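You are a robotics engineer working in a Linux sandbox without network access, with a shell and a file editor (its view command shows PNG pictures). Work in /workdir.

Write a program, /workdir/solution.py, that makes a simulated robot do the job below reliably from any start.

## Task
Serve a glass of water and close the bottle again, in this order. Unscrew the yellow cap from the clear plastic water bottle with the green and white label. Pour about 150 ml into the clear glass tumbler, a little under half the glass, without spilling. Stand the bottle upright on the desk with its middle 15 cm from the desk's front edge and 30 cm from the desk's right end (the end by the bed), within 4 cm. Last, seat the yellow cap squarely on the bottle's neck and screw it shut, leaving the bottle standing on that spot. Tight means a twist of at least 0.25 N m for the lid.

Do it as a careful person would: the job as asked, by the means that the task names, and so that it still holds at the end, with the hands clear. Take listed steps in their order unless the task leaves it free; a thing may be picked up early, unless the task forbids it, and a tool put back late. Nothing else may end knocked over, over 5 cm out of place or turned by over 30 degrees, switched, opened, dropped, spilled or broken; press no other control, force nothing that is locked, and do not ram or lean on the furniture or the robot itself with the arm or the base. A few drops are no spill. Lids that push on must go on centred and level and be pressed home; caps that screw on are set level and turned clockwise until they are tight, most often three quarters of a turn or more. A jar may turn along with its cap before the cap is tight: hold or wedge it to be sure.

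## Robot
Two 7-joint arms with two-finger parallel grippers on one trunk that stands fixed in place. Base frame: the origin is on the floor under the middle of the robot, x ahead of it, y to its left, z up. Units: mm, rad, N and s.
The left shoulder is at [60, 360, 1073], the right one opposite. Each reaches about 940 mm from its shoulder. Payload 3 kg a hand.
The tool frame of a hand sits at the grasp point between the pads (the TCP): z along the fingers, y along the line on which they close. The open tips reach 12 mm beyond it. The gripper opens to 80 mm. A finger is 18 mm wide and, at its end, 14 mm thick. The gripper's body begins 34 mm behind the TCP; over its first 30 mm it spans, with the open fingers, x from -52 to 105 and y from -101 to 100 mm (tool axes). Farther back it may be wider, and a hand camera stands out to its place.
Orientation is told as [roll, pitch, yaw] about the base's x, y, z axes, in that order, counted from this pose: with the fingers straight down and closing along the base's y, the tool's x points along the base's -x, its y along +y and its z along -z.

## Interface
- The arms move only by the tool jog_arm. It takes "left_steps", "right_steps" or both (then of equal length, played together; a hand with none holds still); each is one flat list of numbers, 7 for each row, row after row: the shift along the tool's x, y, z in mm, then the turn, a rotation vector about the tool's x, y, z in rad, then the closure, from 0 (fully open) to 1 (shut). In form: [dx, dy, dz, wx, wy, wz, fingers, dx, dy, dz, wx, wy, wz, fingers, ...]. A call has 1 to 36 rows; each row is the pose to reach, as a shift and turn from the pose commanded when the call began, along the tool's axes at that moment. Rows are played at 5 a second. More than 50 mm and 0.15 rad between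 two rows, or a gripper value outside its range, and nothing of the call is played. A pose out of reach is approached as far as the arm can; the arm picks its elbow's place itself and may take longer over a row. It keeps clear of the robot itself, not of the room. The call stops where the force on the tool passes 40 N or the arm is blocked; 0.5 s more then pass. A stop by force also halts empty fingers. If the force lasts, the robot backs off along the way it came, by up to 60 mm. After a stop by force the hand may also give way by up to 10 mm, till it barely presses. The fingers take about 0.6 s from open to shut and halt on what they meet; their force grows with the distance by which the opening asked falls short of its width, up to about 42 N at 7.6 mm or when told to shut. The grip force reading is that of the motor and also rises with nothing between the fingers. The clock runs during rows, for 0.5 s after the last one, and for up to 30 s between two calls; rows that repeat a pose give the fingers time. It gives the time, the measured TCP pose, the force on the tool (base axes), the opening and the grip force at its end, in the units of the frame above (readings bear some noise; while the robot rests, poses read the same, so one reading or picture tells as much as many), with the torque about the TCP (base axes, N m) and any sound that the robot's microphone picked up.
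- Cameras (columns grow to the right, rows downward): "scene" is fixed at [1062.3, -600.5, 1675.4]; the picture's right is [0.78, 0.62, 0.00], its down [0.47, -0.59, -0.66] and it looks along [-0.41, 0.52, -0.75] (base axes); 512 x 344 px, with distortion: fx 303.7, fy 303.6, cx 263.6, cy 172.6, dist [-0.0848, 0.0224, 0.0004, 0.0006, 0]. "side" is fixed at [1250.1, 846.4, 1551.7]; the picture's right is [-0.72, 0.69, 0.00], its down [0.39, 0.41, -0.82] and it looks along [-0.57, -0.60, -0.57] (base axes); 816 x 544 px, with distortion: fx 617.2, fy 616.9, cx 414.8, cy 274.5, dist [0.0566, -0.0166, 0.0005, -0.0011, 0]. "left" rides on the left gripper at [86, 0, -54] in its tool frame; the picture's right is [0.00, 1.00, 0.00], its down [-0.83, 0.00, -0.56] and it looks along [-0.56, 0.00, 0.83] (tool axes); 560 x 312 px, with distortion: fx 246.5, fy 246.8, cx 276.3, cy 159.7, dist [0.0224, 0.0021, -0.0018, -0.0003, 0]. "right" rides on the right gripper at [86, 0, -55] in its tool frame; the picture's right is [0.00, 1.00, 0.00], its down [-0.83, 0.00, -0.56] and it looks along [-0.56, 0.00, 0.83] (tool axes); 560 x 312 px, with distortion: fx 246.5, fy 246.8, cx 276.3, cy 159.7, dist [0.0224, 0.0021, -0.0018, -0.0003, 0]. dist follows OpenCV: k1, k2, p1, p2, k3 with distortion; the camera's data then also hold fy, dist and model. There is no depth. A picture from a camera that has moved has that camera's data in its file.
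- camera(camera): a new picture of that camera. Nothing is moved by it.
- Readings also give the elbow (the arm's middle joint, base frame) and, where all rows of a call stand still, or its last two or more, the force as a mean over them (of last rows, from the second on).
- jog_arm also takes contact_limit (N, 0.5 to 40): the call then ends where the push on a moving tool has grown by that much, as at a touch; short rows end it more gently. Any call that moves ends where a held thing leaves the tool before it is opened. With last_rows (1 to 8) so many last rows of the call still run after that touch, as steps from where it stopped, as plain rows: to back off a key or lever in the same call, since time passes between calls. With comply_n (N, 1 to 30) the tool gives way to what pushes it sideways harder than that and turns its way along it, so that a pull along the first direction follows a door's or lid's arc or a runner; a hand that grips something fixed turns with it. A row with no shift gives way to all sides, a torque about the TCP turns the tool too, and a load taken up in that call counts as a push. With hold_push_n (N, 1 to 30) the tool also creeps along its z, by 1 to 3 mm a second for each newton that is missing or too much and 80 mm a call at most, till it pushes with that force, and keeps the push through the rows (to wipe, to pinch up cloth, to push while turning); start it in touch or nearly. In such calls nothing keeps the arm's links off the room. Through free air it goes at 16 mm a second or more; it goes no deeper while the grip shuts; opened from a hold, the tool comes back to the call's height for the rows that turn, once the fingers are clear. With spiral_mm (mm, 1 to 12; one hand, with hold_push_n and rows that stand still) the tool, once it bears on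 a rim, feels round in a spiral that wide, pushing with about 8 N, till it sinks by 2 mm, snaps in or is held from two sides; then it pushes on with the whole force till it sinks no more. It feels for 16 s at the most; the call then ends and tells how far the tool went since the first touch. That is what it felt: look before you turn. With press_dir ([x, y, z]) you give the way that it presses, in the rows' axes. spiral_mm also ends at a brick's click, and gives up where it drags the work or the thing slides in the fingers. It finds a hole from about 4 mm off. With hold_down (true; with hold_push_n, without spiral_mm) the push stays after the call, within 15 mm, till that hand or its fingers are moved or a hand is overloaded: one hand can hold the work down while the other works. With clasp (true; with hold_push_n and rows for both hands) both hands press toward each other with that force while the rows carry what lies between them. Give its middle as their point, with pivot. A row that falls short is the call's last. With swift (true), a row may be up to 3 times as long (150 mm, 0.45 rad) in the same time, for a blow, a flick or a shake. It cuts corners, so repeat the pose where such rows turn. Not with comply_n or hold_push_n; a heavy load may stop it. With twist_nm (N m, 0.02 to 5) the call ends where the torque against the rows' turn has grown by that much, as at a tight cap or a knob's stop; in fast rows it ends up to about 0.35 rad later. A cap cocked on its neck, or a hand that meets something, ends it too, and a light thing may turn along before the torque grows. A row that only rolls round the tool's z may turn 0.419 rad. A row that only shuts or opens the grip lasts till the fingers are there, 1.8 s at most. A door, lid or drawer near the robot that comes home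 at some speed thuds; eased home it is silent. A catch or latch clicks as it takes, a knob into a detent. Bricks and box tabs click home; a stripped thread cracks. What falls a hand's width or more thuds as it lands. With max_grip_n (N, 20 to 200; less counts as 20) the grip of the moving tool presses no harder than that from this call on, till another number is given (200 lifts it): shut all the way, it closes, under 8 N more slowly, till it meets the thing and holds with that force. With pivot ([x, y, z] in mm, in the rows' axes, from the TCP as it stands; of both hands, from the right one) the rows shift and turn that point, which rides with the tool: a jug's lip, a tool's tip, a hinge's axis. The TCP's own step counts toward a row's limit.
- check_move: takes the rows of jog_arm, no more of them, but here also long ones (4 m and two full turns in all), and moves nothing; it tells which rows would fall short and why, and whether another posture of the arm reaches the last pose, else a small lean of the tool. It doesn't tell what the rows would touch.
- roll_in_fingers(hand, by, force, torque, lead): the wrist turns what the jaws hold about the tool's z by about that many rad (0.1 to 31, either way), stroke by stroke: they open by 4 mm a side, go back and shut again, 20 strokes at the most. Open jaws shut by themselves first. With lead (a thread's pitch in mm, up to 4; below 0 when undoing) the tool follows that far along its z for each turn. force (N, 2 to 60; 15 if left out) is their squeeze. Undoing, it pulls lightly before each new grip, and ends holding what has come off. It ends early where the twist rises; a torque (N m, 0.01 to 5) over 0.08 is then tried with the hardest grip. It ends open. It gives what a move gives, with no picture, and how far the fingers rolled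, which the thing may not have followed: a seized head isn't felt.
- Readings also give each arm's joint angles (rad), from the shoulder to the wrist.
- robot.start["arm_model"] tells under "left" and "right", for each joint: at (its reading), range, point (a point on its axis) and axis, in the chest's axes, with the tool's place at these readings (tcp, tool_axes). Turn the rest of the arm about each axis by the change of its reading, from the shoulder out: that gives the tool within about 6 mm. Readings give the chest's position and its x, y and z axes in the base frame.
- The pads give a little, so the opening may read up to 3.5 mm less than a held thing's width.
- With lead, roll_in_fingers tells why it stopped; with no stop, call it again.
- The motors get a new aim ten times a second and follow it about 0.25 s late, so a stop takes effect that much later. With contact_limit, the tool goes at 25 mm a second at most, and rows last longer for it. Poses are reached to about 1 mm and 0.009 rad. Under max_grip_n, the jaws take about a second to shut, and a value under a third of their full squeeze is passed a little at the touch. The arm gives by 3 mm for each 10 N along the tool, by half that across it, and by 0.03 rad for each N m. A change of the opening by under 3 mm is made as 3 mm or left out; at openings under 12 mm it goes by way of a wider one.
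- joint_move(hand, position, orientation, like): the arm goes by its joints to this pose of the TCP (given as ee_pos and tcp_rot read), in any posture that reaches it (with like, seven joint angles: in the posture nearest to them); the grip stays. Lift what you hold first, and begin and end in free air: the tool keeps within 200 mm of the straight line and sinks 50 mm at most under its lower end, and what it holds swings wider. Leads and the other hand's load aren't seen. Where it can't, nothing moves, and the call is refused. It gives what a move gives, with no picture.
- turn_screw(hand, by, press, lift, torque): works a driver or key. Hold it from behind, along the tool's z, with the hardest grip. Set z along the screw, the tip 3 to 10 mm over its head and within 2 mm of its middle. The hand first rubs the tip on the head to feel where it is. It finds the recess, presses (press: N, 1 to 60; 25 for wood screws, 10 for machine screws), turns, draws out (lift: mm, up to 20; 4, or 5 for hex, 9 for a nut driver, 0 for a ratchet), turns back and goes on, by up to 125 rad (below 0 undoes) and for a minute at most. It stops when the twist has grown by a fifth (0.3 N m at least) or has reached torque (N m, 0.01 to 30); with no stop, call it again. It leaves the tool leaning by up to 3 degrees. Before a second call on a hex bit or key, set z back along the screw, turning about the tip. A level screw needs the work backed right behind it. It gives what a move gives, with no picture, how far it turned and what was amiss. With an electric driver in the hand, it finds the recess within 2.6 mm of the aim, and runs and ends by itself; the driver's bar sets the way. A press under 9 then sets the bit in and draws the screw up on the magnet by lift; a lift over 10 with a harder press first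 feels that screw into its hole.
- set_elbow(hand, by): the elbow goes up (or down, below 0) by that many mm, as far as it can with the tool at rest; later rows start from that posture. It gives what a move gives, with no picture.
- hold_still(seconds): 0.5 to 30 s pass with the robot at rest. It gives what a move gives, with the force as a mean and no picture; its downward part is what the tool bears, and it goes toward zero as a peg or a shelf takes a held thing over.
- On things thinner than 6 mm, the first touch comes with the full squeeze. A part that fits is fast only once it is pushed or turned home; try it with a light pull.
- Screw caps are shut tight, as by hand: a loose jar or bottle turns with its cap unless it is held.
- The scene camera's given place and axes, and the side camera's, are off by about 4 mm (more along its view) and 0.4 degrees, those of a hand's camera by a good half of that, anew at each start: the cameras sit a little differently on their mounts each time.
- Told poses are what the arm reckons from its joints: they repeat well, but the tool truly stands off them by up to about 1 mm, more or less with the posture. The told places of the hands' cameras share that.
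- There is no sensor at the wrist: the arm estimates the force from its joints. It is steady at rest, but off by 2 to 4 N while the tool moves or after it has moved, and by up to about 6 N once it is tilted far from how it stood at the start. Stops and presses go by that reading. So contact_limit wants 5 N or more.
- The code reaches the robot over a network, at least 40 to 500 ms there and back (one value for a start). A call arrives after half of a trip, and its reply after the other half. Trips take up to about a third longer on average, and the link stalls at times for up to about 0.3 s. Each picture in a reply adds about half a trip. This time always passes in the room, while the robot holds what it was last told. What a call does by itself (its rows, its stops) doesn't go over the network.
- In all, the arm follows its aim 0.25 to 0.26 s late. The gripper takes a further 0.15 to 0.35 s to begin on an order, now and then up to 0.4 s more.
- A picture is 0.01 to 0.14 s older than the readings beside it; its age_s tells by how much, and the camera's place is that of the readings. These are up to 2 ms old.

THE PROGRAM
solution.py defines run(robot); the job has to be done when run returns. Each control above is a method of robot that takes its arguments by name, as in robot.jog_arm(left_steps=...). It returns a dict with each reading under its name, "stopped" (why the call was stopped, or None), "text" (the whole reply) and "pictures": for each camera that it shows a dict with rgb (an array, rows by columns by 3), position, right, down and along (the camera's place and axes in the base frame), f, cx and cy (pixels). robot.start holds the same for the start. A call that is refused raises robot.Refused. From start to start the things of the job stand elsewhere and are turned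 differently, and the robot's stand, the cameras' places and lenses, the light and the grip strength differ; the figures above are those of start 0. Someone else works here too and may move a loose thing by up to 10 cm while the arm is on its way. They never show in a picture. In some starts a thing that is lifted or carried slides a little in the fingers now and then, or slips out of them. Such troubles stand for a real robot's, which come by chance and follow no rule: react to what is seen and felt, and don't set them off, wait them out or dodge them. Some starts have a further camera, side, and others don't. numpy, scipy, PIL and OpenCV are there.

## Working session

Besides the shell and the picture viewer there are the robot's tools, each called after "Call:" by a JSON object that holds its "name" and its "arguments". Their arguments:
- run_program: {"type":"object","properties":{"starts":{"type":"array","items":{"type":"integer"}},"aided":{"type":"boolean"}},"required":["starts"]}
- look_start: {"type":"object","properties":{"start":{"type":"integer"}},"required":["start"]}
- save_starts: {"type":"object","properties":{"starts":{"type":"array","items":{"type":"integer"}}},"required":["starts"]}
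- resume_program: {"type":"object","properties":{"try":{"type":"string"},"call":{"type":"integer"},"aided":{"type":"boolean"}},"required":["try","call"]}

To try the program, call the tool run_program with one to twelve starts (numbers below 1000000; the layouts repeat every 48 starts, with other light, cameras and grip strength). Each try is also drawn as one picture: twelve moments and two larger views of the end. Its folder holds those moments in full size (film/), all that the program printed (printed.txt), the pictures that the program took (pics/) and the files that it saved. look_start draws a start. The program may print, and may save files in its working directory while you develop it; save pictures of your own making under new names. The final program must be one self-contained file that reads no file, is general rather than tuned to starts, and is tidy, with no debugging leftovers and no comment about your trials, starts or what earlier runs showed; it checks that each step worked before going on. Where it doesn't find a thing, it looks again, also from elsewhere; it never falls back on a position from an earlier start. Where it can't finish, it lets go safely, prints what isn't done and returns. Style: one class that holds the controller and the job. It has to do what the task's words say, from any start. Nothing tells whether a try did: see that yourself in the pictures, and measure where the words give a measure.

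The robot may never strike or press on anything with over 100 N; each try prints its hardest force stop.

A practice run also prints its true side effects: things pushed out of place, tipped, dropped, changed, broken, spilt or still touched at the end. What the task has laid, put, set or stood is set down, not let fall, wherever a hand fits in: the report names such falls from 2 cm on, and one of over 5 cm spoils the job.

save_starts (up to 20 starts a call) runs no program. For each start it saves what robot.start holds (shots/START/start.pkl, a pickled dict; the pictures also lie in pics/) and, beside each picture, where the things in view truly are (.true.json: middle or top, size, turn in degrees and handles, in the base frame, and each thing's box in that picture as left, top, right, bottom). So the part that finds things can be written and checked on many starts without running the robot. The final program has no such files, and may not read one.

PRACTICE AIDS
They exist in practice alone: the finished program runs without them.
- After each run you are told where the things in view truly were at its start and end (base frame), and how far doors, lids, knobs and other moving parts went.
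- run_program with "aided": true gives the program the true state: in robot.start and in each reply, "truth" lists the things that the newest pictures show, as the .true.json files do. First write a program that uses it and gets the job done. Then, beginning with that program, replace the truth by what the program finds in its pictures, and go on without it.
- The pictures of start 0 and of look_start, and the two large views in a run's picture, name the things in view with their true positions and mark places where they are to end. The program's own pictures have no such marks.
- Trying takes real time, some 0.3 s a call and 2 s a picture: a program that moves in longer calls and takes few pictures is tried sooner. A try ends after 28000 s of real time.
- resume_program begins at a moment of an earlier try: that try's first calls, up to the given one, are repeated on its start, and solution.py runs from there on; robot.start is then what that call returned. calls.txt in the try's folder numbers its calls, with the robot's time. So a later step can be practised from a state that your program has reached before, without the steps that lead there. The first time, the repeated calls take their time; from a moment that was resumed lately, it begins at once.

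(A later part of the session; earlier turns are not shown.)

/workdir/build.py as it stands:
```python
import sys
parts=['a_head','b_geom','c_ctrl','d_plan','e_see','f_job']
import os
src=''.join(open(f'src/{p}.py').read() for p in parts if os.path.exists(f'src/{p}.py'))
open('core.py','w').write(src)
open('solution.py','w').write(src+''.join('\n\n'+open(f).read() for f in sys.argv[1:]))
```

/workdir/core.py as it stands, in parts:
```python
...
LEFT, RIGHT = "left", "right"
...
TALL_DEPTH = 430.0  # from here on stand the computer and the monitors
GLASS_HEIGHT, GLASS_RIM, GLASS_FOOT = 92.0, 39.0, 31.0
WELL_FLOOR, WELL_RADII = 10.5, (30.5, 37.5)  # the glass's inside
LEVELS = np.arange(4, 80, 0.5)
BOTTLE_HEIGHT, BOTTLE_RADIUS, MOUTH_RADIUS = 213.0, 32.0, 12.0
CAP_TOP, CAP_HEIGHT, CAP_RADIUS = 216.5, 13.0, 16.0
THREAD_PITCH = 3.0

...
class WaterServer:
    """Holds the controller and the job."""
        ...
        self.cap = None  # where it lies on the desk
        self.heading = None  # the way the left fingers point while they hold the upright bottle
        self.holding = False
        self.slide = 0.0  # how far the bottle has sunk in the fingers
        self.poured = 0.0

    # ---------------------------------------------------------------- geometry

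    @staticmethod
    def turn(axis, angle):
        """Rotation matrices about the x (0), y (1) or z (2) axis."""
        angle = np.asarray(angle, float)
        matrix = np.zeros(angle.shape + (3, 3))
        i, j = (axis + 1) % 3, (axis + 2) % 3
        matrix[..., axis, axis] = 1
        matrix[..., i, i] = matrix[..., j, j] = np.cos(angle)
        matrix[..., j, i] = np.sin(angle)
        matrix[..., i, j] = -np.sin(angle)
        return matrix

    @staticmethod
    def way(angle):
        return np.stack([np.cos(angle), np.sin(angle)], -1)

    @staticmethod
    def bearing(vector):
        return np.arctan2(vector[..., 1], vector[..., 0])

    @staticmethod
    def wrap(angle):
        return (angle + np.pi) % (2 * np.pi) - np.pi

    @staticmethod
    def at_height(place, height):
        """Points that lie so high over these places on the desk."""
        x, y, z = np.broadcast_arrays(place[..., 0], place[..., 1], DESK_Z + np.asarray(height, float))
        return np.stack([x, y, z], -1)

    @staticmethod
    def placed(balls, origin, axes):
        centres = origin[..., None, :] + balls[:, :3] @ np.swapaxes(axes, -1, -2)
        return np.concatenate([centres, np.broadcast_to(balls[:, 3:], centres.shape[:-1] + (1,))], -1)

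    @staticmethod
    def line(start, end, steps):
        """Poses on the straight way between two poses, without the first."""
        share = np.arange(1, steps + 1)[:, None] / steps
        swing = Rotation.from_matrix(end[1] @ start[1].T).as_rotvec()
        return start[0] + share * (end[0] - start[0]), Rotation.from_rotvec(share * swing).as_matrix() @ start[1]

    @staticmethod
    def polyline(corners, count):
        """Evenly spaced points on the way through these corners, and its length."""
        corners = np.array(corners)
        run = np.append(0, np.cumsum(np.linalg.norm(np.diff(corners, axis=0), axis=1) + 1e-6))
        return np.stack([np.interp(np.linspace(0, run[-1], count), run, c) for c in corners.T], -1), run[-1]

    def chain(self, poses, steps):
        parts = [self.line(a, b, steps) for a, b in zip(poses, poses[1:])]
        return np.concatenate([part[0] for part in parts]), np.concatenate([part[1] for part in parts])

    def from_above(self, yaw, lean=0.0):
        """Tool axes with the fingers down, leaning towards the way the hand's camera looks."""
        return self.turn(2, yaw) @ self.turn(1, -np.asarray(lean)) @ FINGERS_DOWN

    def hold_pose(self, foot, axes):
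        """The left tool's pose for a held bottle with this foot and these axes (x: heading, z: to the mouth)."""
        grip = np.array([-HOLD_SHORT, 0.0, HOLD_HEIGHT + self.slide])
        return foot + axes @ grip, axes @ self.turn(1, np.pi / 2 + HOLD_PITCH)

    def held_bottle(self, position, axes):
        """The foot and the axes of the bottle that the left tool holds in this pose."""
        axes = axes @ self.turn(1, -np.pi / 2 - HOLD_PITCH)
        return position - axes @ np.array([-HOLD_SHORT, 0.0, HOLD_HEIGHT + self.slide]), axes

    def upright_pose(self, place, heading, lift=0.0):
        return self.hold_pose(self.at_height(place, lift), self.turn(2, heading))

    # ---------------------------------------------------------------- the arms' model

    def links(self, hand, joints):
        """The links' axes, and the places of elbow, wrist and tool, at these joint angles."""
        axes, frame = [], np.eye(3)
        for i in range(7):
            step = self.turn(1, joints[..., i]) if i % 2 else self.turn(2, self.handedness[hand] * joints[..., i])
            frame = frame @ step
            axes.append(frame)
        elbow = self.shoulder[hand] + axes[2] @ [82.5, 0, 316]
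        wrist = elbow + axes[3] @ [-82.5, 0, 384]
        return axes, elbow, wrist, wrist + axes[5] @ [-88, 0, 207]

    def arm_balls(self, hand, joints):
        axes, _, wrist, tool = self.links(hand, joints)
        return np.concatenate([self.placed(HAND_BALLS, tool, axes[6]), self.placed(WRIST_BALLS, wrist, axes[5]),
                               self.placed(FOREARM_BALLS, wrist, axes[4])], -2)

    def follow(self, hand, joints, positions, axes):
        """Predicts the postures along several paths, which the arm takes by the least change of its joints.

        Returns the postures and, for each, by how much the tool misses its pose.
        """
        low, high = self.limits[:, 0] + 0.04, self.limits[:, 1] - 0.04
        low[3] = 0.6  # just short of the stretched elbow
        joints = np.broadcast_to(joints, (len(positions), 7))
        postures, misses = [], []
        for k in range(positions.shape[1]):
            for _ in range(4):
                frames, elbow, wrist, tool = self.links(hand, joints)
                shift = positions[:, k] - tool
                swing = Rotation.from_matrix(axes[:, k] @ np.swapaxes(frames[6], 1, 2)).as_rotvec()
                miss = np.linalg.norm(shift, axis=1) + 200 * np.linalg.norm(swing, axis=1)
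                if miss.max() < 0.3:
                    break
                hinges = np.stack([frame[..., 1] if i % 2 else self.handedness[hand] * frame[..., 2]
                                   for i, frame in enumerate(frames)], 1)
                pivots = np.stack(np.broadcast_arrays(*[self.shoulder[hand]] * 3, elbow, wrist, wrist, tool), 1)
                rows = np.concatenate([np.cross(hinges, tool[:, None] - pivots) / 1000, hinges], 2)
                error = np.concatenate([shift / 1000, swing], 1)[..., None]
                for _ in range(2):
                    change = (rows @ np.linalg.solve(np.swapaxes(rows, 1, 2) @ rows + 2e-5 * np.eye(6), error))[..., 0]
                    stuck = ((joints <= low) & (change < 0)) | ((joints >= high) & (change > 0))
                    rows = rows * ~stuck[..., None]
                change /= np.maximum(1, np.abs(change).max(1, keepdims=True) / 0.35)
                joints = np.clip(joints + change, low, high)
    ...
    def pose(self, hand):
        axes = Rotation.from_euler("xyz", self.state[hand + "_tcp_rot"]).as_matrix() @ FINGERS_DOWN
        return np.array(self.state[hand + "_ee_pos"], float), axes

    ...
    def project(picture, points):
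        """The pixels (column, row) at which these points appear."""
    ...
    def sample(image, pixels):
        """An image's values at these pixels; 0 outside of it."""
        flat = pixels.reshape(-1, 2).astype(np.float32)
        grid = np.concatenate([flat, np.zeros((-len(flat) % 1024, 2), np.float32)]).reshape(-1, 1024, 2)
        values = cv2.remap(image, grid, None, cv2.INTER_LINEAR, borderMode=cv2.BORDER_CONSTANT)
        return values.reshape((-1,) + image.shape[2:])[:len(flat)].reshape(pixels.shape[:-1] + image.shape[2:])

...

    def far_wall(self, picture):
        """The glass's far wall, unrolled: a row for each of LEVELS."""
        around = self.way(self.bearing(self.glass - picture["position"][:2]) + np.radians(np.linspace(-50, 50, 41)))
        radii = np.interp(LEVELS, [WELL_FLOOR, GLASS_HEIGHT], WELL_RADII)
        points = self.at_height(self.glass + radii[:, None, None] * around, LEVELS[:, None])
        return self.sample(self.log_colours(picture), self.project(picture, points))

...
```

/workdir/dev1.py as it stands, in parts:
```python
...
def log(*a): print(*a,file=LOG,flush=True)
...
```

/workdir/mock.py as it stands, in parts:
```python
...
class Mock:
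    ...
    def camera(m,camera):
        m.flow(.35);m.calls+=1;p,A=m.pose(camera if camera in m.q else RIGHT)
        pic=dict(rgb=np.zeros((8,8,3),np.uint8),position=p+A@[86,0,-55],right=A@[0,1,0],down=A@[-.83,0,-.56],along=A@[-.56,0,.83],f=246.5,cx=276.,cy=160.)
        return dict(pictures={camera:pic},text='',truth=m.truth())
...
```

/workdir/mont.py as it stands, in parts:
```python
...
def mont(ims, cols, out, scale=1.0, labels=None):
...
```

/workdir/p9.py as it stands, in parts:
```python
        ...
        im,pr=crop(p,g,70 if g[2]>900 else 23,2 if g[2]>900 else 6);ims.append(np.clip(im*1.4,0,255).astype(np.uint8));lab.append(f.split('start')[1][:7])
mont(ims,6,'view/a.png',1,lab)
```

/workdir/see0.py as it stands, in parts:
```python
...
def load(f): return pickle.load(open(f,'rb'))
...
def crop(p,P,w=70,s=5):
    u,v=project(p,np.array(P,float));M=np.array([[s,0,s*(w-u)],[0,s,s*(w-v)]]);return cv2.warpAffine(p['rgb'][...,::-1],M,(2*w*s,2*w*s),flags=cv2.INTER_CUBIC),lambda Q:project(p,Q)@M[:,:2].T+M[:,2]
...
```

```bash
cd /workdir && python3 - <<'E'
s=open('src/a_head.py').read()
s=s.replace('''GLASS_HEIGHT, GLASS_RIM, GLASS_FOOT = 92.0, 39.0, 31.0
WELL_FLOOR, WELL_RADII = 10.5, (30.5, 37.5)  # the glass's inside
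''','''GLASS_HEIGHT, GLASS_RIM, GLASS_FOOT = 92.0, 38.7, 30.6
WELL_FLOOR, WELL_RADII = 11.5, (31.0, 38.2)  # the glass's inside
''').replace('''CAP_TOP, CAP_HEIGHT, CAP_RADIUS = 216.5, 13.0, 16.0
''','''LABEL_BOTTOM = 55.0
RING_BOTTOM, RING_TOP = 199.3, 202.7  # the yellow ring that stays on the neck
CAP_TOP, CAP_HEIGHT, CAP_RADIUS = 216.5, 13.0, 15.8
''')
open('src/a_head.py','w').write(s)
s=open('src/e_see.py').read()
head=s[:s.index('    @staticmethod\n    def log_colours')];tail=s[s.index('    def far_wall'):]
mid='''    @staticmethod
    def log_colours(picture, blur=0.7, dark=25):
        return np.log(cv2.GaussianBlur(picture["rgb"].astype(np.float32), (0, 0), blur) + dark)

    @staticmethod
    def grid(centre, reach, step):
        spans = [np.arange(-int(r / s), int(r / s) + 1) * s for r, s in np.broadcast(reach, step + 0 * centre)]
        return centre + np.stack(np.meshgrid(*spans, indexing="ij"), -1).reshape(-1, len(centre))

    def search(self, score, candidates, step, peaks=1):
        """Refines the best few of these candidates, which lie a step apart. Returns the winner and its score."""
        values = np.concatenate([score(part) for part in np.array_split(candidates, 1 + len(candidates) // 4000)])
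        found = []
        for _ in range(peaks):
            best = candidates[np.argmax(values)]
            values = np.where((np.abs(candidates - best) < 3.5 * step).all(1), -np.inf, values)
            for fine in (step / 2, step / 5, step / 15):
                near = self.grid(best, 2.1 * fine, fine)
                scores = score(near)
                best = near[np.argmax(scores)]
            found.append((best, scores.max()))
        return max(found, key=lambda result: result[1])

    def across(self, image, curves, offsets):
        """An image's values on curves (pixels), and so many pixels to their outer side. Outside of it: nan."""
        normals = np.gradient(curves, axis=1)[..., ::-1] * [-1, 1]
        normals /= np.maximum(np.linalg.norm(normals, axis=-1, keepdims=True), 1e-6)
        inside = ((curves > 2) & (curves < np.array(image.shape[1::-1]) - 3)).all(-1)
        return [np.where(inside, self.sample(image, curves + np.reshape(offset, (-1, 1, 1)) * normals), np.nan)
                for offset in offsets]

    def arcs(self, picture, places, radius, heights, degrees):
        """Level arcs round these places, as pixels. Their angles count from the side that faces the camera."""
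        facing = self.bearing(picture["position"][:2] - places)[:, None]
        return self.project(picture, self.at_height(places[:, None] + radius * self.way(facing + np.radians(degrees)),
                                                    heights))

    def pixels_per_mm(self, picture, places, height):
        return picture["f"] / np.maximum((self.at_height(places, height) - picture["position"]) @ picture["along"], 40)

    def see_corner(self, picture):
        """The desk's front right corner, where its warm and light colours end, and how clear it is (0 to 1)."""
        red, _, blue = np.moveaxis(self.log_colours(picture, dark=10), -1, 0)
        warm = np.clip((red - blue - np.percentile(red - blue, 15) - 0.12) / 0.15, 0, 1)
        desk = warm * np.clip((red - np.percentile(red[warm > 0.9], 75) + 1.15) / 0.3, 0, 1)
        along = np.arange(15, 200, 8.0)
        edges = np.concatenate([along[:, None] * [1, 0], along[:, None] * [0, 1]])
        inward = np.repeat([[0, 1], [1, 0]], len(along), 0)

        def score(corners):
            return sum(np.sign(depth) * self.sample(desk, self.project(
                picture, self.at_height(corners[:, None] + edges + depth * inward, 0))).mean(1)
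                for depth in (-16, -4, 4, 16)) / 2

        return self.search(score, self.grid(np.array([650.0, -480.0]), 220, 6.0), 6.0)

    def see_glass(self, pictures, places):
        """The one of these places (2 mm apart) at which the glass's dark lines show best, and how well (0 to 1)."""
        lines = ((GLASS_RIM, GLASS_HEIGHT, np.linspace(0, 360, 49), 2.4, 0.74),
                 (GLASS_FOOT, 0, np.linspace(-50, 50, 11), 3.4, 0.19),
                 (WELL_RADII[0] + 1.5, WELL_FLOOR - 1.5, np.linspace(135, 225, 9), 2.4, 0.07))
        results = []
        for picture in pictures:
            red = self.log_colours(picture, 0.3, 15)[..., 0]

            def score(places):
                total = 0
                for radius, height, degrees, width, weight in lines:
                    width = np.hypot(1.5, width * self.pixels_per_mm(picture, places, height))
                    inner, on, outer = self.across(red, self.arcs(picture, places, radius, height, degrees),
                                                   (-width, 0, width))
                    dip = (np.clip(inner - on, -0.15, 0.15) + np.clip(outer - on, -0.15, 0.15)) / 0.3
                    total = total + weight * np.nan_to_num(np.maximum(dip, -0.5)).mean(1)
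                return total

            results.append(self.search(score, places, 2.0, peaks=6))
        return max(results, key=lambda result: result[1])

    def yellowness(self, picture):
        red, green, blue = np.moveaxis(self.log_colours(picture, dark=6), -1, 0)
        return np.clip(np.minimum((green - blue - 1.5 * (red - green) - 0.3) / 0.7, (red - green - 0.02) / 0.1), 0, 1)

    def see_cap(self, picture, places, step, bottom, top):
        """The place at which a level cap between these heights shows best, and how well (0 to 1)."""
        yellow = cv2.GaussianBlur(self.yellowness(picture), (0, 0), 0.8)
        degrees = np.linspace(-180, 180, 37)
        heights = np.interp(np.abs(degrees), [65, 95], [bottom + 0.3, top - 0.3])

        def score(places):
            width = np.maximum(1.6, 1.5 * self.pixels_per_mm(picture, places, top))
            inner, outer = self.across(yellow, self.arcs(picture, places, CAP_RADIUS, heights, degrees), (-width, width))
            return np.nan_to_num(inner - outer).mean(1)

        return self.search(score, places, step, peaks=4)

    def see_ring(self, picture, guess):
        """The place of the open bottle's neck, by the near half of its yellow ring, and how well it shows (0 to 1)."""
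        yellow = cv2.GaussianBlur(self.yellowness(picture), (0, 0), 0.8)

        def score(places):
            width = 2.8 * self.pixels_per_mm(picture, places, RING_TOP)
            curves = self.arcs(picture, places, CAP_RADIUS - 0.8, (RING_BOTTOM + RING_TOP) / 2, np.linspace(-100, 100, 41))
            inner, on, outer = self.across(yellow, curves, (-width, 0, width))
            return np.nan_to_num(on - (inner + outer) / 2).mean(1)

        return self.search(score, self.grid(guess, 16, 1.0), 1.0, peaks=2)

'''
open('src/e_see.py','w').write(head+mid+tail)
E
python3 build.py dev1.py; cat > q1.py <<'E'
from see0 import *
import core,time,json,sys
from core import *
from mont import mont
W=WaterServer.__new__(WaterServer)
np.set_printoptions(precision=2,suppress=True,linewidth=220)
def files(pat):
    return [f for p in pat.split(',') for f in sorted(glob.glob('runs/'+p))]
def tr(d,n): return np.array(d['truth'][n]['centre'],float)
def cor(d): return np.array(d['truth']['front desk strip']['top'][:2])-[135,665]
def strip(c,step): return W.grid(c+[150.,600],[135,520],step)
if __name__=='__main__':
  if 'corner' in sys.argv:
    for f in files('010_*/*corner*'):
        d=load(f);c,s=W.see_corner(d['pic']);print(f,c-cor(d),round(s,2))
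  if 'bottle' in sys.argv:
    for f in files('010_*/*survey*'):
        d=load(f);t=time.time();P=strip(cor(d),4.);b=tr(d,'water bottle')[:2];c,s=W.see_cap(d['pic'],P,4.,RING_BOTTOM,CAP_TOP);t=time.time()-t
        print(f,c-b,round(s,2),'other',round(W.see_cap(d['pic'],P[np.linalg.norm(P-b,axis=1)>30],4.,RING_BOTTOM,CAP_TOP)[1],2),W.project(d['pic'],W.at_height(b,210)).round(),round(t,1))
  if 'glass' in sys.argv:
    for f in files('010_*/*survey*,010_*/*close*'):
        d=load(f);t=time.time();P=strip(cor(d),2.);b=tr(d,'tumbler')[:2];c,s=W.see_glass([d['pic']],P);t=time.time()-t
        print(f,c-b,round(s,2),round(t,1))
  if 'cap' in sys.argv:
    for f in files('010_*/*_cap_right*'):
        d=load(f);b=tr(d,'lid');P=W.grid(b[:2]+[.7,1.1],120,2.5);h=(RING_BOTTOM,CAP_TOP) if b[2]>900 else (0,CAP_HEIGHT);c,s=W.see_cap(d['pic'],P,2.5,*h);A=W.pose.__func__(type('o',(),dict(state=d['st']))(),RIGHT)
        print(f[9:],(c-b[:2])@A[1][:2,:2],round(s,2),'other',round(W.see_cap(d['pic'],P[np.linalg.norm(P-b[:2],axis=1)>25],2.5,*h)[1],2),round(A[0][2]-b[2]))
  if 'ring' in sys.argv:
    for f in files('010_*/*neck*'):
        d=load(f);b=tr(d,'water bottle');A=W.pose.__func__(type('o',(),dict(state=d['st']))(),RIGHT)
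        if np.linalg.norm(A[0][:2]-b[:2])>20: continue
        c,s=W.see_ring(d['pic'],b[:2]);print(f[9:],(c-b[:2])@A[1][:2,:2],round(s,2),round(A[0][2]))
E
python3 q1.py corner bottle
```

```text
runs/010_start1/003_corner_right.pkl [2.  5.6] 0.98
runs/010_start10/003_corner_right.pkl [ 6.  11.8] 0.94
runs/010_start12/003_corner_right.pkl [5.2 3. ] 0.98
runs/010_start15/003_corner_right.pkl [8.2 1.8] 0.87
runs/010_start19/003_corner_right.pkl [6.  6.4] 0.98
runs/010_start2/003_corner_right.pkl [6.4 5.2] 0.99
runs/010_start3/003_corner_right.pkl [6.  7.8] 0.98
runs/010_start31/003_corner_right.pkl [3.  4.6] 0.98
runs/010_start4/003_corner_right.pkl [6.2 9.8] 0.97
runs/010_start6/003_corner_right.pkl [9.8 3.4] 0.98
runs/010_start7/003_corner_right.pkl [11.  4.] 0.92
runs/010_start9/003_corner_right.pkl [ 8.6 12.8] 0.98
runs/010_start1/001_survey_right.pkl [  -1.   -653.53] 0.28 other 0.28 [733. 234.] 0.1
runs/010_start1/002_survey_left.pkl [-3.   -2.73] 0.57 other 0.3 [405. 214.] 0.1
runs/010_start10/001_survey_right.pkl [  -3.53 -247.73] 0.31 other 0.31 [386. 230.] 0.1
runs/010_start10/002_survey_left.pkl [-5.27  4.27] 0.44 other 0.22 [111. 213.] 0.1
runs/010_start12/001_survey_right.pkl [ 185.93 -466.2 ] 0.29 other 0.29 [724.  93.] 0.1
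runs/010_start12/002_survey_left.pkl [-3.53 -2.47] 0.5 other 0.27 [276.  90.] 0.1
runs/010_start15/001_survey_right.pkl [ 125.53 -436.2 ] 0.31 other 0.31 [635. 172.] 0.1
runs/010_start15/002_survey_left.pkl [2.47 0.47] 0.58 other 0.33 [277. 157.] 0.1
runs/010_start19/001_survey_right.pkl [-3.73 -0.27] 0.34 other 0.26 [545.  95.] 0.1
runs/010_start19/002_survey_left.pkl [-1.47  5.07] 0.52 other 0.29 [136.  86.] 0.1
runs/010_start2/001_survey_right.pkl [ 177.07 -469.47] 0.27 other 0.27 [719. 102.] 0.1
runs/010_start2/002_survey_left.pkl [2.27 0.  ] 0.51 other 0.28 [281.  95.] 0.1
runs/010_start3/001_survey_right.pkl [ 166.93 -662.93] 0.29 other 0.29 [1006.  101.] 0.1
runs/010_start3/002_survey_left.pkl [-0.27 -4.93] 0.61 other 0.27 [463. 102.] 0.1
runs/010_start31/001_survey_right.pkl [ 103.27 -532.47] 0.29 other 0.29 [700. 169.] 0.1
runs/010_start31/002_survey_left.pkl [ 2.73 -1.  ] 0.66 other 0.32 [324. 155.] 0.1
runs/010_start4/001_survey_right.pkl [ 147.93 -460.2 ] 0.31 other 0.31 [648. 153.] 0.1
runs/010_start4/002_survey_left.pkl [-1.53  0.73] 0.56 other 0.28 [271. 141.] 0.1
runs/010_start6/001_survey_right.pkl [ 118.73 -430.07] 0.28 other 0.28 [621. 156.] 0.1
runs/010_start6/002_survey_left.pkl [1.27 2.47] 0.64 other 0.29 [248. 143.] 0.1
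runs/010_start7/001_survey_right.pkl [  72.   -707.73] 0.25 other 0.25 [974. 169.] 0.1
runs/010_start7/002_survey_left.pkl [ 0.   -0.53] 0.58 other 0.29 [500. 154.] 0.1
runs/010_start9/001_survey_right.pkl [ 154.  -495.8] 0.28 other 0.28 [736. 118.] 0.1
runs/010_start9/002_survey_left.pkl [1.2  2.07] 0.6 other 0.29 [306. 109.] 0.1
```

```bash
cd /workdir && sed -i 's/width = np.maximum(1.6, 1.5 \* self.pixels_per_mm(picture, places, top))/width = np.maximum(2.6, 1.4 * self.pixels_per_mm(picture, places, top))/' src/e_see.py && python3 build.py dev1.py && python3 q1.py bottle | awk '{$1="";print}' | paste - - ; python3 q1.py cap ring | sed 's/_right.pkl//' | paste - -
```

```text
 [ -1.27 -653. ] 0.39 other 0.39 [733. 234.] 0.1	 [-1.93 -1.93] 0.8 other 0.4 [405. 214.] 0.1
 [ -4.2 -248. ] 0.42 other 0.42 [386. 230.] 0.1	 [-3.27 4.27] 0.7 other 0.32 [111. 213.] 0.1
 [ 185.8 -466.73] 0.41 other 0.41 [724. 93.] 0.1	 [-2.47 -2.73] 0.74 other 0.35 [276. 90.] 0.1
 [ 125.27 -436.47] 0.44 other 0.44 [635. 172.] 0.1	 [2.73 0.47] 0.84 other 0.45 [277. 157.] 0.1
 [-3.47 0.53] 0.42 other 0.37 [545. 95.] 0.1	 [-1.07 4.27] 0.79 other 0.39 [136. 86.] 0.1
 [ 176.53 -470.8 ] 0.38 other 0.38 [719. 102.] 0.1	 [ 2.8 -0.27] 0.78 other 0.39 [281. 95.] 0.1
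 [ 167.07 -664.53] 0.42 other 0.42 [1006. 101.] 0.1	 [ 0. -4.8] 0.85 other 0.37 [463. 102.] 0.1
 [ 103. -529.4] 0.39 other 0.39 [700. 169.] 0.1	 [ 2.73 -1.27] 0.9 other 0.42 [324. 155.] 0.1
 [ 147.67 -458.73] 0.43 other 0.43 [648. 153.] 0.1	 [-0.73 0.47] 0.81 other 0.4 [271. 141.] 0.1
 [ 118.73 -429.93] 0.4 other 0.4 [621. 156.] 0.1	 [1.27 2.73] 0.88 other 0.4 [248. 143.] 0.1
 [ 72. -708.27] 0.37 other 0.37 [974. 169.] 0.1	 [0.27 0.27] 0.76 other 0.4 [500. 154.] 0.1
 [ 153.2 -496.47] 0.39 other 0.39 [736. 118.] 0.1	 [1.2 1.93] 0.85 other 0.4 [306. 109.] 0.1
start1/015_sight_cap [ 2.75 -1.44] 0.62 other 0.29 37	start1/016_sight_cap [ 2.81 -0.97] 0.65 other 0.22 3
start1/019_find_cap [ 1.91 -0.28] 0.42 other 0.34 66	start1/055_find_cap [ 2.55 -2.26] 0.88 other 0.11 154
start1/056_find_cap [ 2.64 -1.29] 0.86 other 0.08 44	start1/057_find_cap [ 3.53 -1.04] 0.8 other 0.08 8
start1/063_sight_cap [ 1.47 -2.52] 0.78 other 0.07 216	start1/064_sight_cap [ 1.85 -2.34] 0.79 other 0.08 266
start10/015_sight_cap [ 0.49 -0.77] 0.73 other 0.26 39	start10/016_sight_cap [ 0.6  -0.13] 0.73 other 0.24 4
start10/019_find_cap [ 0.71 -2.29] 0.42 other 0.24 67	start10/055_find_cap [ 0.24 -0.42] 0.87 other 0.11 154
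start10/056_find_cap [ 0.01 -0.52] 0.87 other 0.12 44	start10/057_find_cap [ 0.68 -0.6 ] 0.84 other 0.15 8
start10/063_sight_cap [-0.24 -1.06] 0.59 other 0.38 11	start10/064_sight_cap [-0.1  -0.71] 0.78 other 0.26 61
start12/015_sight_cap [-2.56 -0.12] 0.78 other 0.25 38	start12/016_sight_cap [-3.05 -1.46] 0.71 other 0.13 3
start12/019_find_cap [-2.84  0.22] 0.43 other 0.2 66	start12/056_find_cap [-2.2  -0.61] 0.93 other 0.1 154
start12/057_find_cap [-2.65  0.04] 0.95 other 0.13 44	start12/058_find_cap [-2.85 -0.44] 0.87 other 0.16 8
start12/064_sight_cap [-2.26 -0.84] 0.53 other 0.37 7	start12/065_sight_cap [-1.84 -0.29] 0.77 other 0.4 56
start15/015_sight_cap [1.8  2.44] 0.73 other 0.22 38	start15/016_sight_cap [0.65 1.61] 0.74 other 0.26 3
start15/019_find_cap [0.84 1.51] 0.42 other 0.21 66	start15/056_find_cap [0.72 2.05] 0.9 other 0.06 154
start15/057_find_cap [0.08 1.31] 0.91 other 0.12 43	start15/058_find_cap [0.73 1.68] 0.8 other 0.09 7
start15/064_sight_cap [0.87 2.49] 0.76 other 0.33 7	start15/065_sight_cap [1.45 1.89] 0.89 other 0.21 57
start19/010_sight_cap [5.12 2.4 ] 0.51 other 0.05 38	start19/011_sight_cap [6.83 3.45] 0.49 other 0.14 4
start19/014_find_cap [2.77 2.31] 0.38 other 0.27 66	start19/051_find_cap [3.29 0.57] 0.84 other 0.1 155
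start19/052_find_cap [3.11 0.95] 0.81 other 0.11 45	start19/053_find_cap [5.69 1.73] 0.62 other 0.1 8
start19/059_sight_cap [7.9  4.23] 0.37 other 0.35 7	start19/060_sight_cap [4.48 1.42] 0.61 other 0.35 58
start2/015_sight_cap [0.43 0.88] 0.48 other 0.27 40	start2/016_sight_cap [1.5  2.77] 0.45 other 0.22 4
start2/019_find_cap [-2.57 -0.13] 0.4 other 0.36 67	start2/056_find_cap [-2.96 -1.22] 0.83 other 0.11 154
start2/057_find_cap [-1.49 -0.24] 0.73 other 0.13 43	start2/058_find_cap [-0.42 -0.37] 0.48 other 0.15 7
start2/064_sight_cap [-0.13  2.24] 0.37 other 0.2 8	start2/065_sight_cap [-0.55 -0.05] 0.58 other 0.35 57
start3/015_sight_cap [2.08 0.26] 0.5 other 0.24 38	start3/016_sight_cap [2.89 2.47] 0.46 other 0.22 4
start3/019_find_cap [1.27 1.07] 0.35 other 0.31 66	start3/056_find_cap [ 1.11 -0.65] 0.85 other 0.11 154
start3/057_find_cap [ 1.11 -0.65] 0.76 other 0.12 44	start3/058_find_cap [ 1.92 -1.  ] 0.65 other 0.12 7
start3/064_sight_cap [1.38 1.08] 0.53 other 0.27 7	start3/065_sight_cap [ 1.86 -1.09] 0.67 other 0.34 57
start31/015_sight_cap [-1.74 -0.43] 0.88 other 0.27 39	start31/016_sight_cap [-2.39 -0.85] 0.73 other 0.13 4
start31/019_find_cap [ 0.75 -1.55] 0.45 other 0.39 66	start31/058_find_cap [-0.62 -2.04] 0.92 other 0.2 154
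start31/059_find_cap [-1.62 -1.13] 0.94 other 0.16 44	start31/060_find_cap [-2.21 -1.05] 0.9 other 0.12 7
start31/063_find_cap [ 0.37 -2.39] 0.89 other 0.1 228	start31/064_find_cap [ 0.5 -1.5] 0.91 other 0.11 154
start31/065_find_cap [-0.69 -0.98] 0.88 other 0.1 44	start31/066_find_cap [-1.4 -1. ] 0.95 other 0.12 7
start31/072_sight_cap [-1.93 -0.82] 0.68 other 0.28 13	start31/073_sight_cap [ 0.45 -1.79] 0.85 other 0.24 64
start4/015_sight_cap [4.9  1.02] 0.48 other 0.25 39	start4/016_sight_cap [5.92 3.36] 0.39 other 0.34 4
start4/019_find_cap [-0.28 -1.5 ] 0.36 other 0.29 66	start4/055_find_cap [0.04 0.04] 0.75 other 0.09 153
start4/056_find_cap [1.37 0.54] 0.65 other 0.12 44	start4/057_find_cap [1.74 0.55] 0.46 other 0.09 8
start4/063_sight_cap [3.41 2.35] 0.44 other 0.25 7	start4/064_sight_cap [3.89 0.54] 0.56 other 0.32 58
start7/015_sight_cap [5.75 3.2 ] 0.43 other 0.26 39	start7/016_sight_cap [ 9.83 -0.1 ] 0.39 other 0.25 4
start7/019_find_cap [-0.03  1.66] 0.36 other 0.14 66	start7/048_find_cap [0.37 1.97] 0.85 other 0.1 154
start7/049_find_cap [1.71 2.27] 0.59 other 0.2 44	start7/050_find_cap [2.83 2.83] 0.43 other 0.15 8
start7/056_sight_cap [5.11 4.86] 0.45 other 0.26 8	start7/057_sight_cap [ 4.4  -0.16] 0.49 other 0.41 57
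start9/015_sight_cap [6.54 1.64] 0.49 other 0.36 39	start9/016_sight_cap [6.4 3.2] 0.48 other 0.31 5
start9/018_find_cap [4.49 2.15] 0.34 other 0.15 110	start9/055_find_cap [5.22 0.73] 0.71 other 0.07 155
start1/017_sight_neck [ 1.44 -0.91] 0.22 1031	start1/059_sight_neck [ 3.01 -1.31] 0.4 1035
start1/060_sight_neck [ 3.53 -1.39] 0.49 1017	start1/061_sight_neck [ 3.45 -1.36] 0.5 1017
start1/062_sight_neck [ 3.52 -1.06] 0.53 1007	start10/017_sight_neck [ 0.86 -1.36] 0.39 1033
start10/059_sight_neck [-0.09 -1.06] 0.51 1036	start10/060_sight_neck [-0.28 -0.96] 0.61 1018
start10/061_sight_neck [-0.2  -0.96] 0.59 1018	start10/062_sight_neck [-1.5  -1.89] 0.51 1001
start12/017_sight_neck [-3.23  0.86] 0.31 1032	start12/060_sight_neck [-3.46 -1.12] 0.42 1034
start12/061_sight_neck [-3.51 -1.2 ] 0.48 1017	start12/062_sight_neck [-3.3  -1.18] 0.49 1017
start12/063_sight_neck [-3.55 -0.56] 0.47 1000	start15/017_sight_neck [0.03 2.35] 0.19 1033
start15/060_sight_neck [0.1  0.98] 0.46 1034	start15/061_sight_neck [0.3 0.9] 0.51 1017
start15/062_sight_neck [-0.03  1.21] 0.5 1017	start15/063_sight_neck [-0.47  2.11] 0.4 999
start19/012_sight_neck [3.02 0.16] 0.17 1033	start19/055_sight_neck [2.65 0.72] 0.33 1037
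start19/056_sight_neck [3.17 0.63] 0.37 1020	start19/057_sight_neck [3.44 0.61] 0.37 1018
start19/058_sight_neck [-3.67  1.57] 0.35 1000	start2/017_sight_neck [-2.16  0.44] 0.21 1035
start2/060_sight_neck [-2.66  0.38] 0.43 1035	start2/061_sight_neck [-2.05  0.27] 0.51 1018
start2/062_sight_neck [-2.02  0.21] 0.51 1018	start2/063_sight_neck [-1.54 -0.11] 0.36 1000
start3/017_sight_neck [-0.3   0.71] 0.12 1032	start3/060_sight_neck [ 0.64 -0.17] 0.31 1035
start3/061_sight_neck [ 1.2 -0.2] 0.37 1017	start3/062_sight_neck [ 1.07 -0.45] 0.37 1017
start3/063_sight_neck [-7.01  0.74] 0.36 1000	start31/017_sight_neck [-1.49 -1.02] 0.31 1032
start31/068_sight_neck [ 1.87 -1.1 ] 0.39 1034	start31/069_sight_neck [ 1.73 -1.12] 0.49 1017
start31/070_sight_neck [ 1.81 -1.12] 0.49 1017	start31/071_sight_neck [ 1.47 -0.88] 0.53 1007
start4/017_sight_neck [ 1.02 -2.26] 0.17 1034	start4/059_sight_neck [0.65 0.41] 0.37 1035
start4/060_sight_neck [0.83 0.13] 0.45 1017	start4/061_sight_neck [ 0.97 -0.14] 0.45 1017
start4/062_sight_neck [-5.76  1.18] 0.33 1000	start7/017_sight_neck [0.51 1.01] 0.18 1032
start7/052_sight_neck [-1.24  2.03] 0.4 1036	start7/053_sight_neck [-0.42  1.95] 0.45 1017
start7/054_sight_neck [-0.3   2.01] 0.43 1017	start7/055_sight_neck [-6.34  2.9 ] 0.37 1000
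start9/017_sight_neck [3.84 0.69] 0.17 1034	
```

```bash
cd /workdir && cat > q2.py <<'E'
from q1 import *
ims=[];lab=[]
for n in ('4/015_sight_cap','4/016_sight_cap','4/019_find_cap','4/057_find_cap','7/015_sight_cap','7/049_find_cap','7/057_sight_cap','2/015_sight_cap','3/017_sight_neck','3/060_sight_neck','19/060_sight_cap','9/015_sight_cap'):
    d=load(f'runs/010_start{n}_right.pkl');p=d['pic'];g=tr(d,'lid') if 'neck' not in n else tr(d,'water bottle')+[0,0,100]
    ims.append(crop(p,g,70,2)[0]);q=dict(p,rgb=(W.yellowness(p)*255).astype(np.uint8)[...,None].repeat(3,2));ims.append(crop(q,g,70,2)[0]);lab+=[n[:6],'']
mont(ims,6,'view/a.png',1,lab)
E
python3 q2.py
```

```text
(no output)
```

View /workdir/view/a.png

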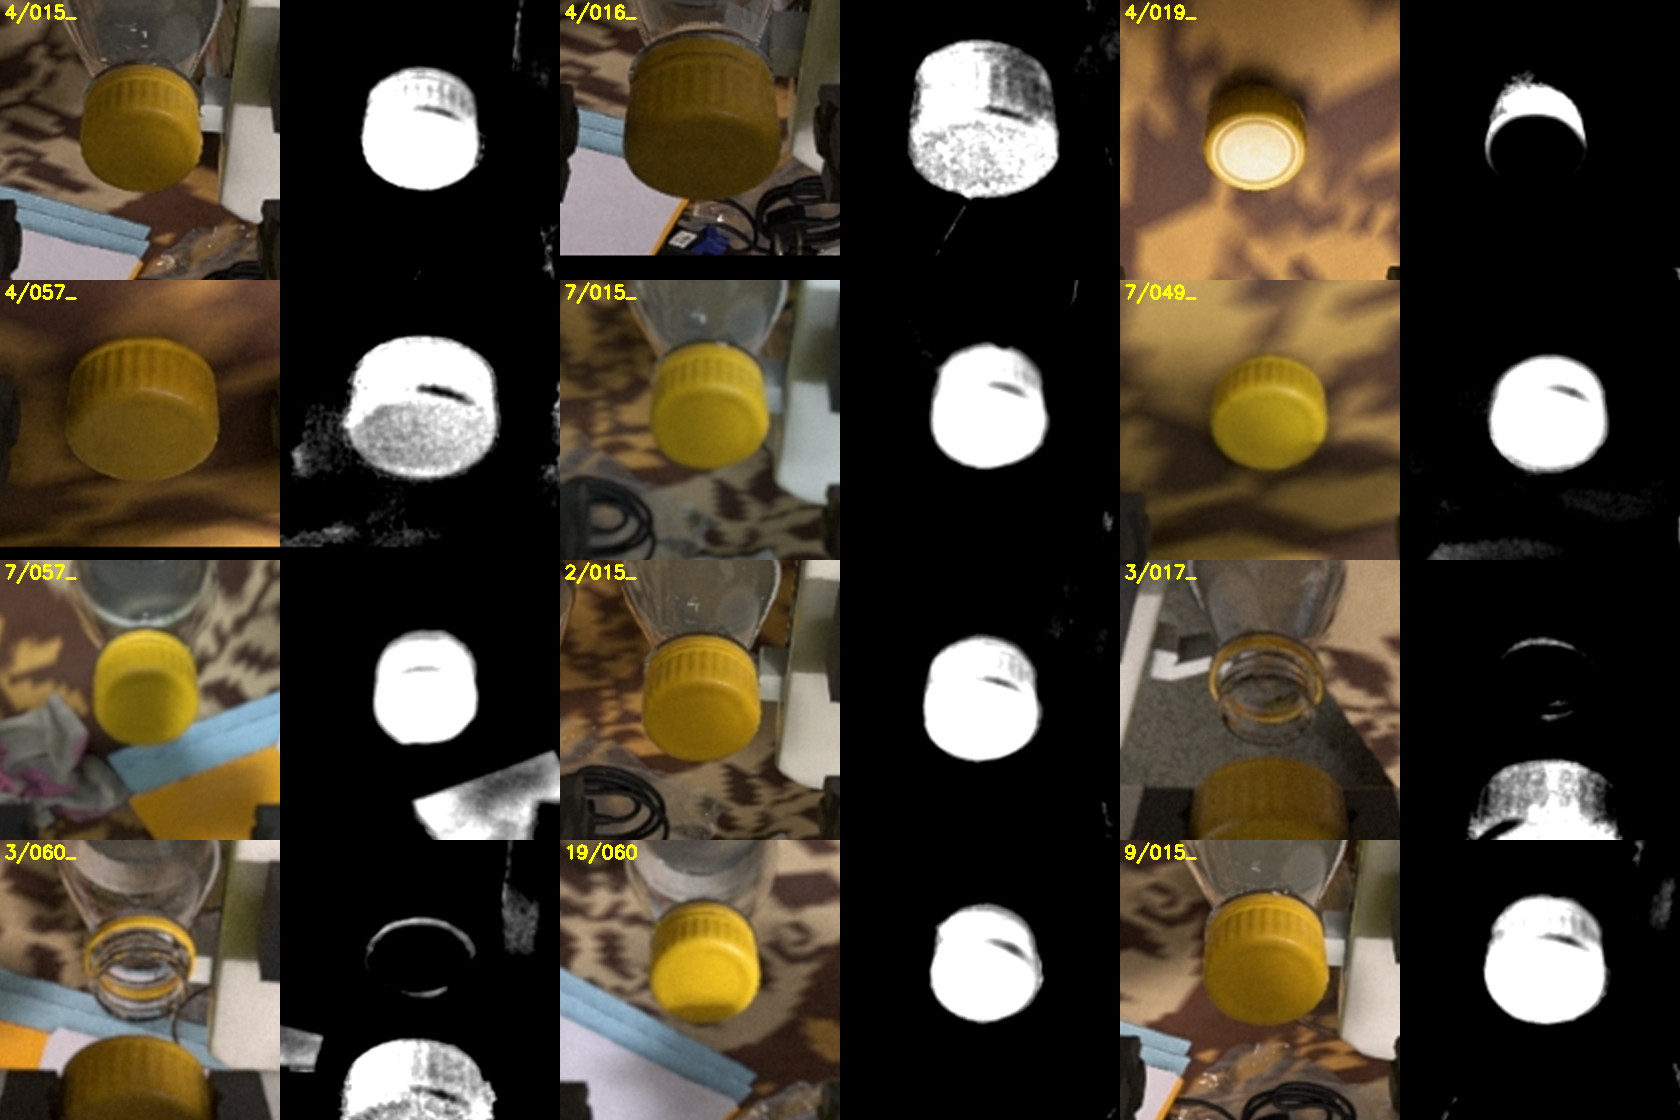

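```bash
cd /workdir && python3 - <<'E'
s=open('src/e_see.py').read()
a=s.index('    def yellowness');b=s.index('    def far_wall')
s=s[:a]+'''    def yellowness(self, picture, low, high):
        """From 0 to 1 as a pixel's colour goes from low to high on a scale where cloth is 0.1 and the cap 1.2."""
        red, green, blue = np.moveaxis(self.log_colours(picture, dark=6), -1, 0)
        share = np.minimum((green - blue - 1.5 * (red - green) - low) / (high - low), (red - green - 0.02) / 0.1)
        return cv2.GaussianBlur(np.clip(share, 0, 1), (0, 0), 0.7)

    def fit_round(self, picture, place, radius, heights, degrees, score):
        """Shifts and scales a curve round a place till it scores best. Returns the new place and the score."""
        def scaled(fits):
            curves = self.arcs(picture, fits[:, :2], radius, heights, degrees)
            middles = self.project(picture, self.at_height(fits[:, None, :2], np.mean(heights)))
            return score(middles + (curves - middles) * (1 + fits[:, 2, None, None] / radius))

        step = np.array([0.6, 0.6, 0.3])
        fit, value = self.search(scaled, self.grid(np.append(place, 0), [5, 5, 1.3], step), step)
        return fit[:2], value

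    def see_cap(self, picture, places, bottom, top):
        """The one of these places (3 mm apart) where a level cap between these heights shows best, and how well."""
        yellow, colours = self.yellowness(picture, 0.3, 1.0), self.log_colours(picture)
        degrees = np.linspace(-180, 180, 49)
        heights = np.interp(np.abs(degrees), [65, 95], [bottom + 0.3, top - 0.3])

        def contrast(curves, width):
            inner, outer = self.across(yellow, curves, (-width, width))
            return np.nan_to_num(inner - outer).mean(1)

        def rough(places):
            return contrast(self.arcs(picture, places, CAP_RADIUS, heights, degrees),
                            np.maximum(2.6, 2.2 * self.pixels_per_mm(picture, places, top)))

        def fine(curves):
            sides = [self.across(channel, curves, (-1, 1)) for channel in cv2.split(colours)]
            edges = np.linalg.norm([inner - outer for inner, outer in sides], axis=0)
            return 0.5 * contrast(curves, 1.5) + np.nan_to_num(np.tanh(edges / 0.4)).mean(1)

        place, clearness = self.search(rough, places, 3.0, peaks=4)
        return self.fit_round(picture, place, CAP_RADIUS, heights, degrees, fine)[0], clearness

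    def see_ring(self, picture, guess):
        """The place of the open bottle's neck, by the near half of its yellow ring, and how well it shows."""
        yellow = self.yellowness(picture, 0.05, 0.8)
        shape = CAP_RADIUS - 0.8, (RING_BOTTOM + RING_TOP) / 2, np.linspace(-100, 100, 41)
        width = 2.6 * self.pixels_per_mm(picture, guess, RING_TOP)

        def ridge(curves):
            inner, on, outer = self.across(yellow, curves, (-width, 0, width))
            return np.nan_to_num(on - np.maximum(inner, outer)).mean(1)

        place = self.search(lambda places: ridge(self.arcs(picture, places, *shape)), self.grid(guess, 16, 1.0), 1.0)[0]
        return self.fit_round(picture, place, *shape, ridge)

'''+s[b:]
open('src/e_see.py','w').write(s)
s=open('q1.py').read().replace('P,4.,','P,').replace('>30],4.,','>30],').replace('strip(cor(d),4.)','strip(cor(d),3.)').replace('P,2.5,','P,').replace('>25],2.5,','>25],').replace('120,2.5','120,3.')
open('q1.py','w').write(s)
E
python3 build.py dev1.py && python3 q1.py cap ring | sed 's/_right.pkl//' | paste - - -| sed 's/start//g; s/other//g; s/sight_//g'
```

```text
1/015_cap [ 2.82 -1.41] 0.93  0.35 37	1/016_cap [ 2.94 -0.64] 0.89  0.29 3	1/019_find_cap [ 3.04 -0.37] 0.45  0.36 66
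1/055_find_cap [ 2.59 -2.25] 0.89  0.1 154	1/056_find_cap [ 2.74 -1.09] 0.99  0.1 44	1/057_find_cap [ 3.43 -0.82] 0.94  0.14 8
1/063_cap [ 1.17 -2.53] 0.8  0.07 216	1/064_cap [ 0.78 -2.46] 0.81  0.08 266	10/015_cap [ 0.81 -0.78] 0.94  0.32 39
10/016_cap [ 1.03 -0.18] 0.91  0.29 4	10/019_find_cap [ 1.21 -2.45] 0.44  0.27 67	10/055_find_cap [ 0.43 -0.1 ] 0.89  0.11 154
10/056_find_cap [ 0.12 -0.52] 0.99  0.16 44	10/057_find_cap [ 0.31 -0.65] 0.98  0.24 8	10/063_cap [-0.04 -0.85] 0.83  0.46 11
10/064_cap [ 0.15 -0.68] 0.95  0.28 61	12/015_cap [-2.49 -0.12] 0.97  0.29 38	12/016_cap [-2.94 -1.28] 0.75  0.17 3
12/019_find_cap [-2.01  0.18] 0.44  0.21 66	12/056_find_cap [-2.18 -0.53] 0.94  0.1 154	12/057_find_cap [-2.42  0.04] 1.0  0.15 44
12/058_find_cap [-3.46 -0.34] 0.91  0.25 8	12/064_cap [-2.14 -0.47] 0.68  0.47 7	12/065_cap [-1.64 -0.39] 0.96  0.44 56
15/015_cap [2.21 2.41] 0.96  0.37 38	15/016_cap [0.51 1.35] 0.88  0.34 3	15/019_find_cap [1.12 1.38] 0.45  0.23 66
15/056_find_cap [0.68 2.26] 0.91  0.07 154	15/057_find_cap [0.21 1.5 ] 1.0  0.16 43	15/058_find_cap [0.29 1.89] 0.85  0.13 7
15/064_cap [1.35 2.78] 0.81  0.4 7	15/065_cap [1.76 1.93] 0.99  0.27 57	19/010_cap [4.81 1.  ] 0.85  0.09 38
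19/011_cap [6.03 1.57] 0.83  0.23 4	19/014_find_cap [4.25 2.06] 0.42  0.29 66	19/051_find_cap [3.5  0.98] 0.85  0.1 155
19/052_find_cap [3.45 0.94] 0.98  0.14 45	19/053_find_cap [5.86 1.9 ] 0.88  0.14 8	19/059_cap [6.3  1.33] 0.52  0.43 7
19/060_cap [4.45 1.24] 0.88  0.39 58	2/015_cap [-1.35  0.24] 0.86  0.32 40	2/016_cap [0.84 0.25] 0.74  0.29 4
2/019_find_cap [-0.98 -0.32] 0.46  0.38 67	2/056_find_cap [-2.85 -0.9 ] 0.84  0.1 154	2/057_find_cap [-0.86 -0.1 ] 0.95  0.14 43
2/058_find_cap [ 0.94 -0.15] 0.75  0.25 7	2/064_cap [0.76 0.15] 0.45  0.38 8	2/065_cap [-0.74 -0.29] 0.85  0.38 57
3/015_cap [1.39 0.14] 0.84  0.29 38	3/016_cap [2.3  0.23] 0.81  0.27 4	3/019_find_cap [2.65 0.88] 0.4  0.34 66
3/056_find_cap [ 1.25 -0.42] 0.86  0.11 154	3/057_find_cap [ 1.42 -0.47] 0.97  0.15 44	3/058_find_cap [ 1.89 -0.71] 0.88  0.19 7
3/064_cap [ 1.67 -0.19] 0.65  0.33 7	3/065_cap [ 1.66 -1.03] 0.91  0.35 57	31/015_cap [-1.49 -0.28] 0.97  0.33 39
31/016_cap [-2.61 -0.6 ] 0.74  0.2 4	31/019_find_cap [ 1.82 -1.67] 0.45  0.43 66	31/058_find_cap [-0.68 -2.08] 0.93  0.2 154
31/059_find_cap [-1.52 -1.09] 1.0  0.19 44	31/060_find_cap [-2.78 -0.96] 0.93  0.19 7	31/063_find_cap [ 0.7  -2.01] 0.9  0.09 228
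31/064_find_cap [ 0.63 -1.32] 0.92  0.11 154	31/065_find_cap [-0.54 -0.91] 0.98  0.13 44	31/066_find_cap [-1.89 -1.04] 1.0  0.16 7
31/072_cap [-1.54 -0.62] 0.82  0.37 13	31/073_cap [ 0.63 -1.67] 0.98  0.3 64	4/015_cap [2.37 0.31] 0.73  0.31 39
4/016_cap [3.75 0.27] 0.54  0.5 4	4/019_find_cap [ 0.99 -1.66] 0.42  0.32 66	4/055_find_cap [0.04 0.61] 0.76  0.09 153
4/056_find_cap [2.26 0.56] 0.91  0.14 44	4/057_find_cap [4.07 0.53] 0.75  0.13 8	4/063_cap [4.51 0.07] 0.53  0.37 7
4/064_cap [3.73 0.46] 0.85  0.35 58	7/015_cap [2.86 2.1 ] 0.65  0.31 39	7/016_cap [6.01 2.33] 0.51  0.3 4
7/019_find_cap [1.89 1.36] 0.44  0.18 66	7/048_find_cap [0.44 2.21] 0.86  0.1 154	7/049_find_cap [2.44 2.18] 0.9  0.23 44
7/050_find_cap [5.44 2.45] 0.64  0.21 8	7/056_cap [5.34 2.  ] 0.61  0.34 8	7/057_cap [2.81 1.31] 0.79  0.42 57
9/015_cap [5.07 1.47] 0.86  0.43 39	9/016_cap [5.37 1.09] 0.79  0.41 5	9/018_find_cap [6.32 2.44] 0.36  0.17 110
9/055_find_cap [5.51 0.91] 0.72  0.08 155	1/017_neck [ 1.99 -0.75] 0.48 1031	1/059_neck [ 3.15 -1.23] 0.64 1035
1/060_neck [ 3.74 -1.34] 0.7 1017	1/061_neck [ 3.58 -1.43] 0.7 1017	1/062_neck [ 3.82 -1.05] 0.72 1007
10/017_neck [ 1.15 -1.23] 0.61 1033	10/059_neck [-0.08 -1.  ] 0.71 1036	10/060_neck [-0.26 -0.85] 0.78 1018
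10/061_neck [-0.09 -0.89] 0.77 1018	10/062_neck [-0.5  -1.98] 0.48 1001	12/017_neck [-3.09  0.93] 0.47 1032
12/060_neck [-3.34 -1.06] 0.63 1034	12/061_neck [-3.52 -1.13] 0.68 1017	12/062_neck [-3.12 -1.13] 0.69 1017
12/063_neck [-2.42 -0.35] 0.47 1000	15/017_neck [0.03 2.35] 0.42 1033	15/060_neck [-0.05  1.16] 0.64 1034
15/061_neck [0.02 0.88] 0.69 1017	15/062_neck [-0.32  1.17] 0.7 1017	15/063_neck [0.68 2.08] 0.45 999
19/012_neck [3.77 0.36] 0.41 1033	19/055_neck [2.88 0.78] 0.58 1037	19/056_neck [3.68 0.59] 0.64 1020
19/057_neck [4.   0.55] 0.64 1018	19/058_neck [5.6  0.78] 0.41 1000	2/017_neck [-1.3   0.35] 0.41 1035
2/060_neck [-2.23  0.47] 0.65 1035	2/061_neck [-1.29  0.22] 0.7 1018	2/062_neck [-1.41  0.28] 0.7 1018
2/063_neck [ 0.65 -0.04] 0.46 1000	3/017_neck [0.24 1.1 ] 0.39 1032	3/060_neck [ 0.84 -0.14] 0.59 1035
3/061_neck [ 1.84 -0.14] 0.63 1017	3/062_neck [ 1.35 -0.43] 0.63 1017	3/063_neck [2.65 0.01] 0.4 1000
31/017_neck [-1.37 -1.15] 0.53 1032	31/068_neck [ 1.09 -1.  ] 0.64 1034	31/069_neck [ 1.19 -1.07] 0.71 1017
31/070_neck [ 1.28 -1.1 ] 0.72 1017	31/071_neck [ 1.01 -0.83] 0.73 1007	4/017_neck [ 2.17 -2.1 ] 0.45 1034
4/059_neck [0.95 0.4 ] 0.62 1035	4/060_neck [1.7  0.02] 0.7 1017	4/061_neck [ 1.88 -0.21] 0.69 1017
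4/062_neck [3.43 0.6 ] 0.48 1000	7/017_neck [1.81 1.14] 0.41 1032	7/052_neck [-0.39  1.94] 0.56 1036
7/053_neck [0.74 2.03] 0.61 1017	7/054_neck [0.78 2.04] 0.61 1017	7/055_neck [3.37 2.21] 0.36 1000
9/017_neck [4.9  1.05] 0.44 1034		
```

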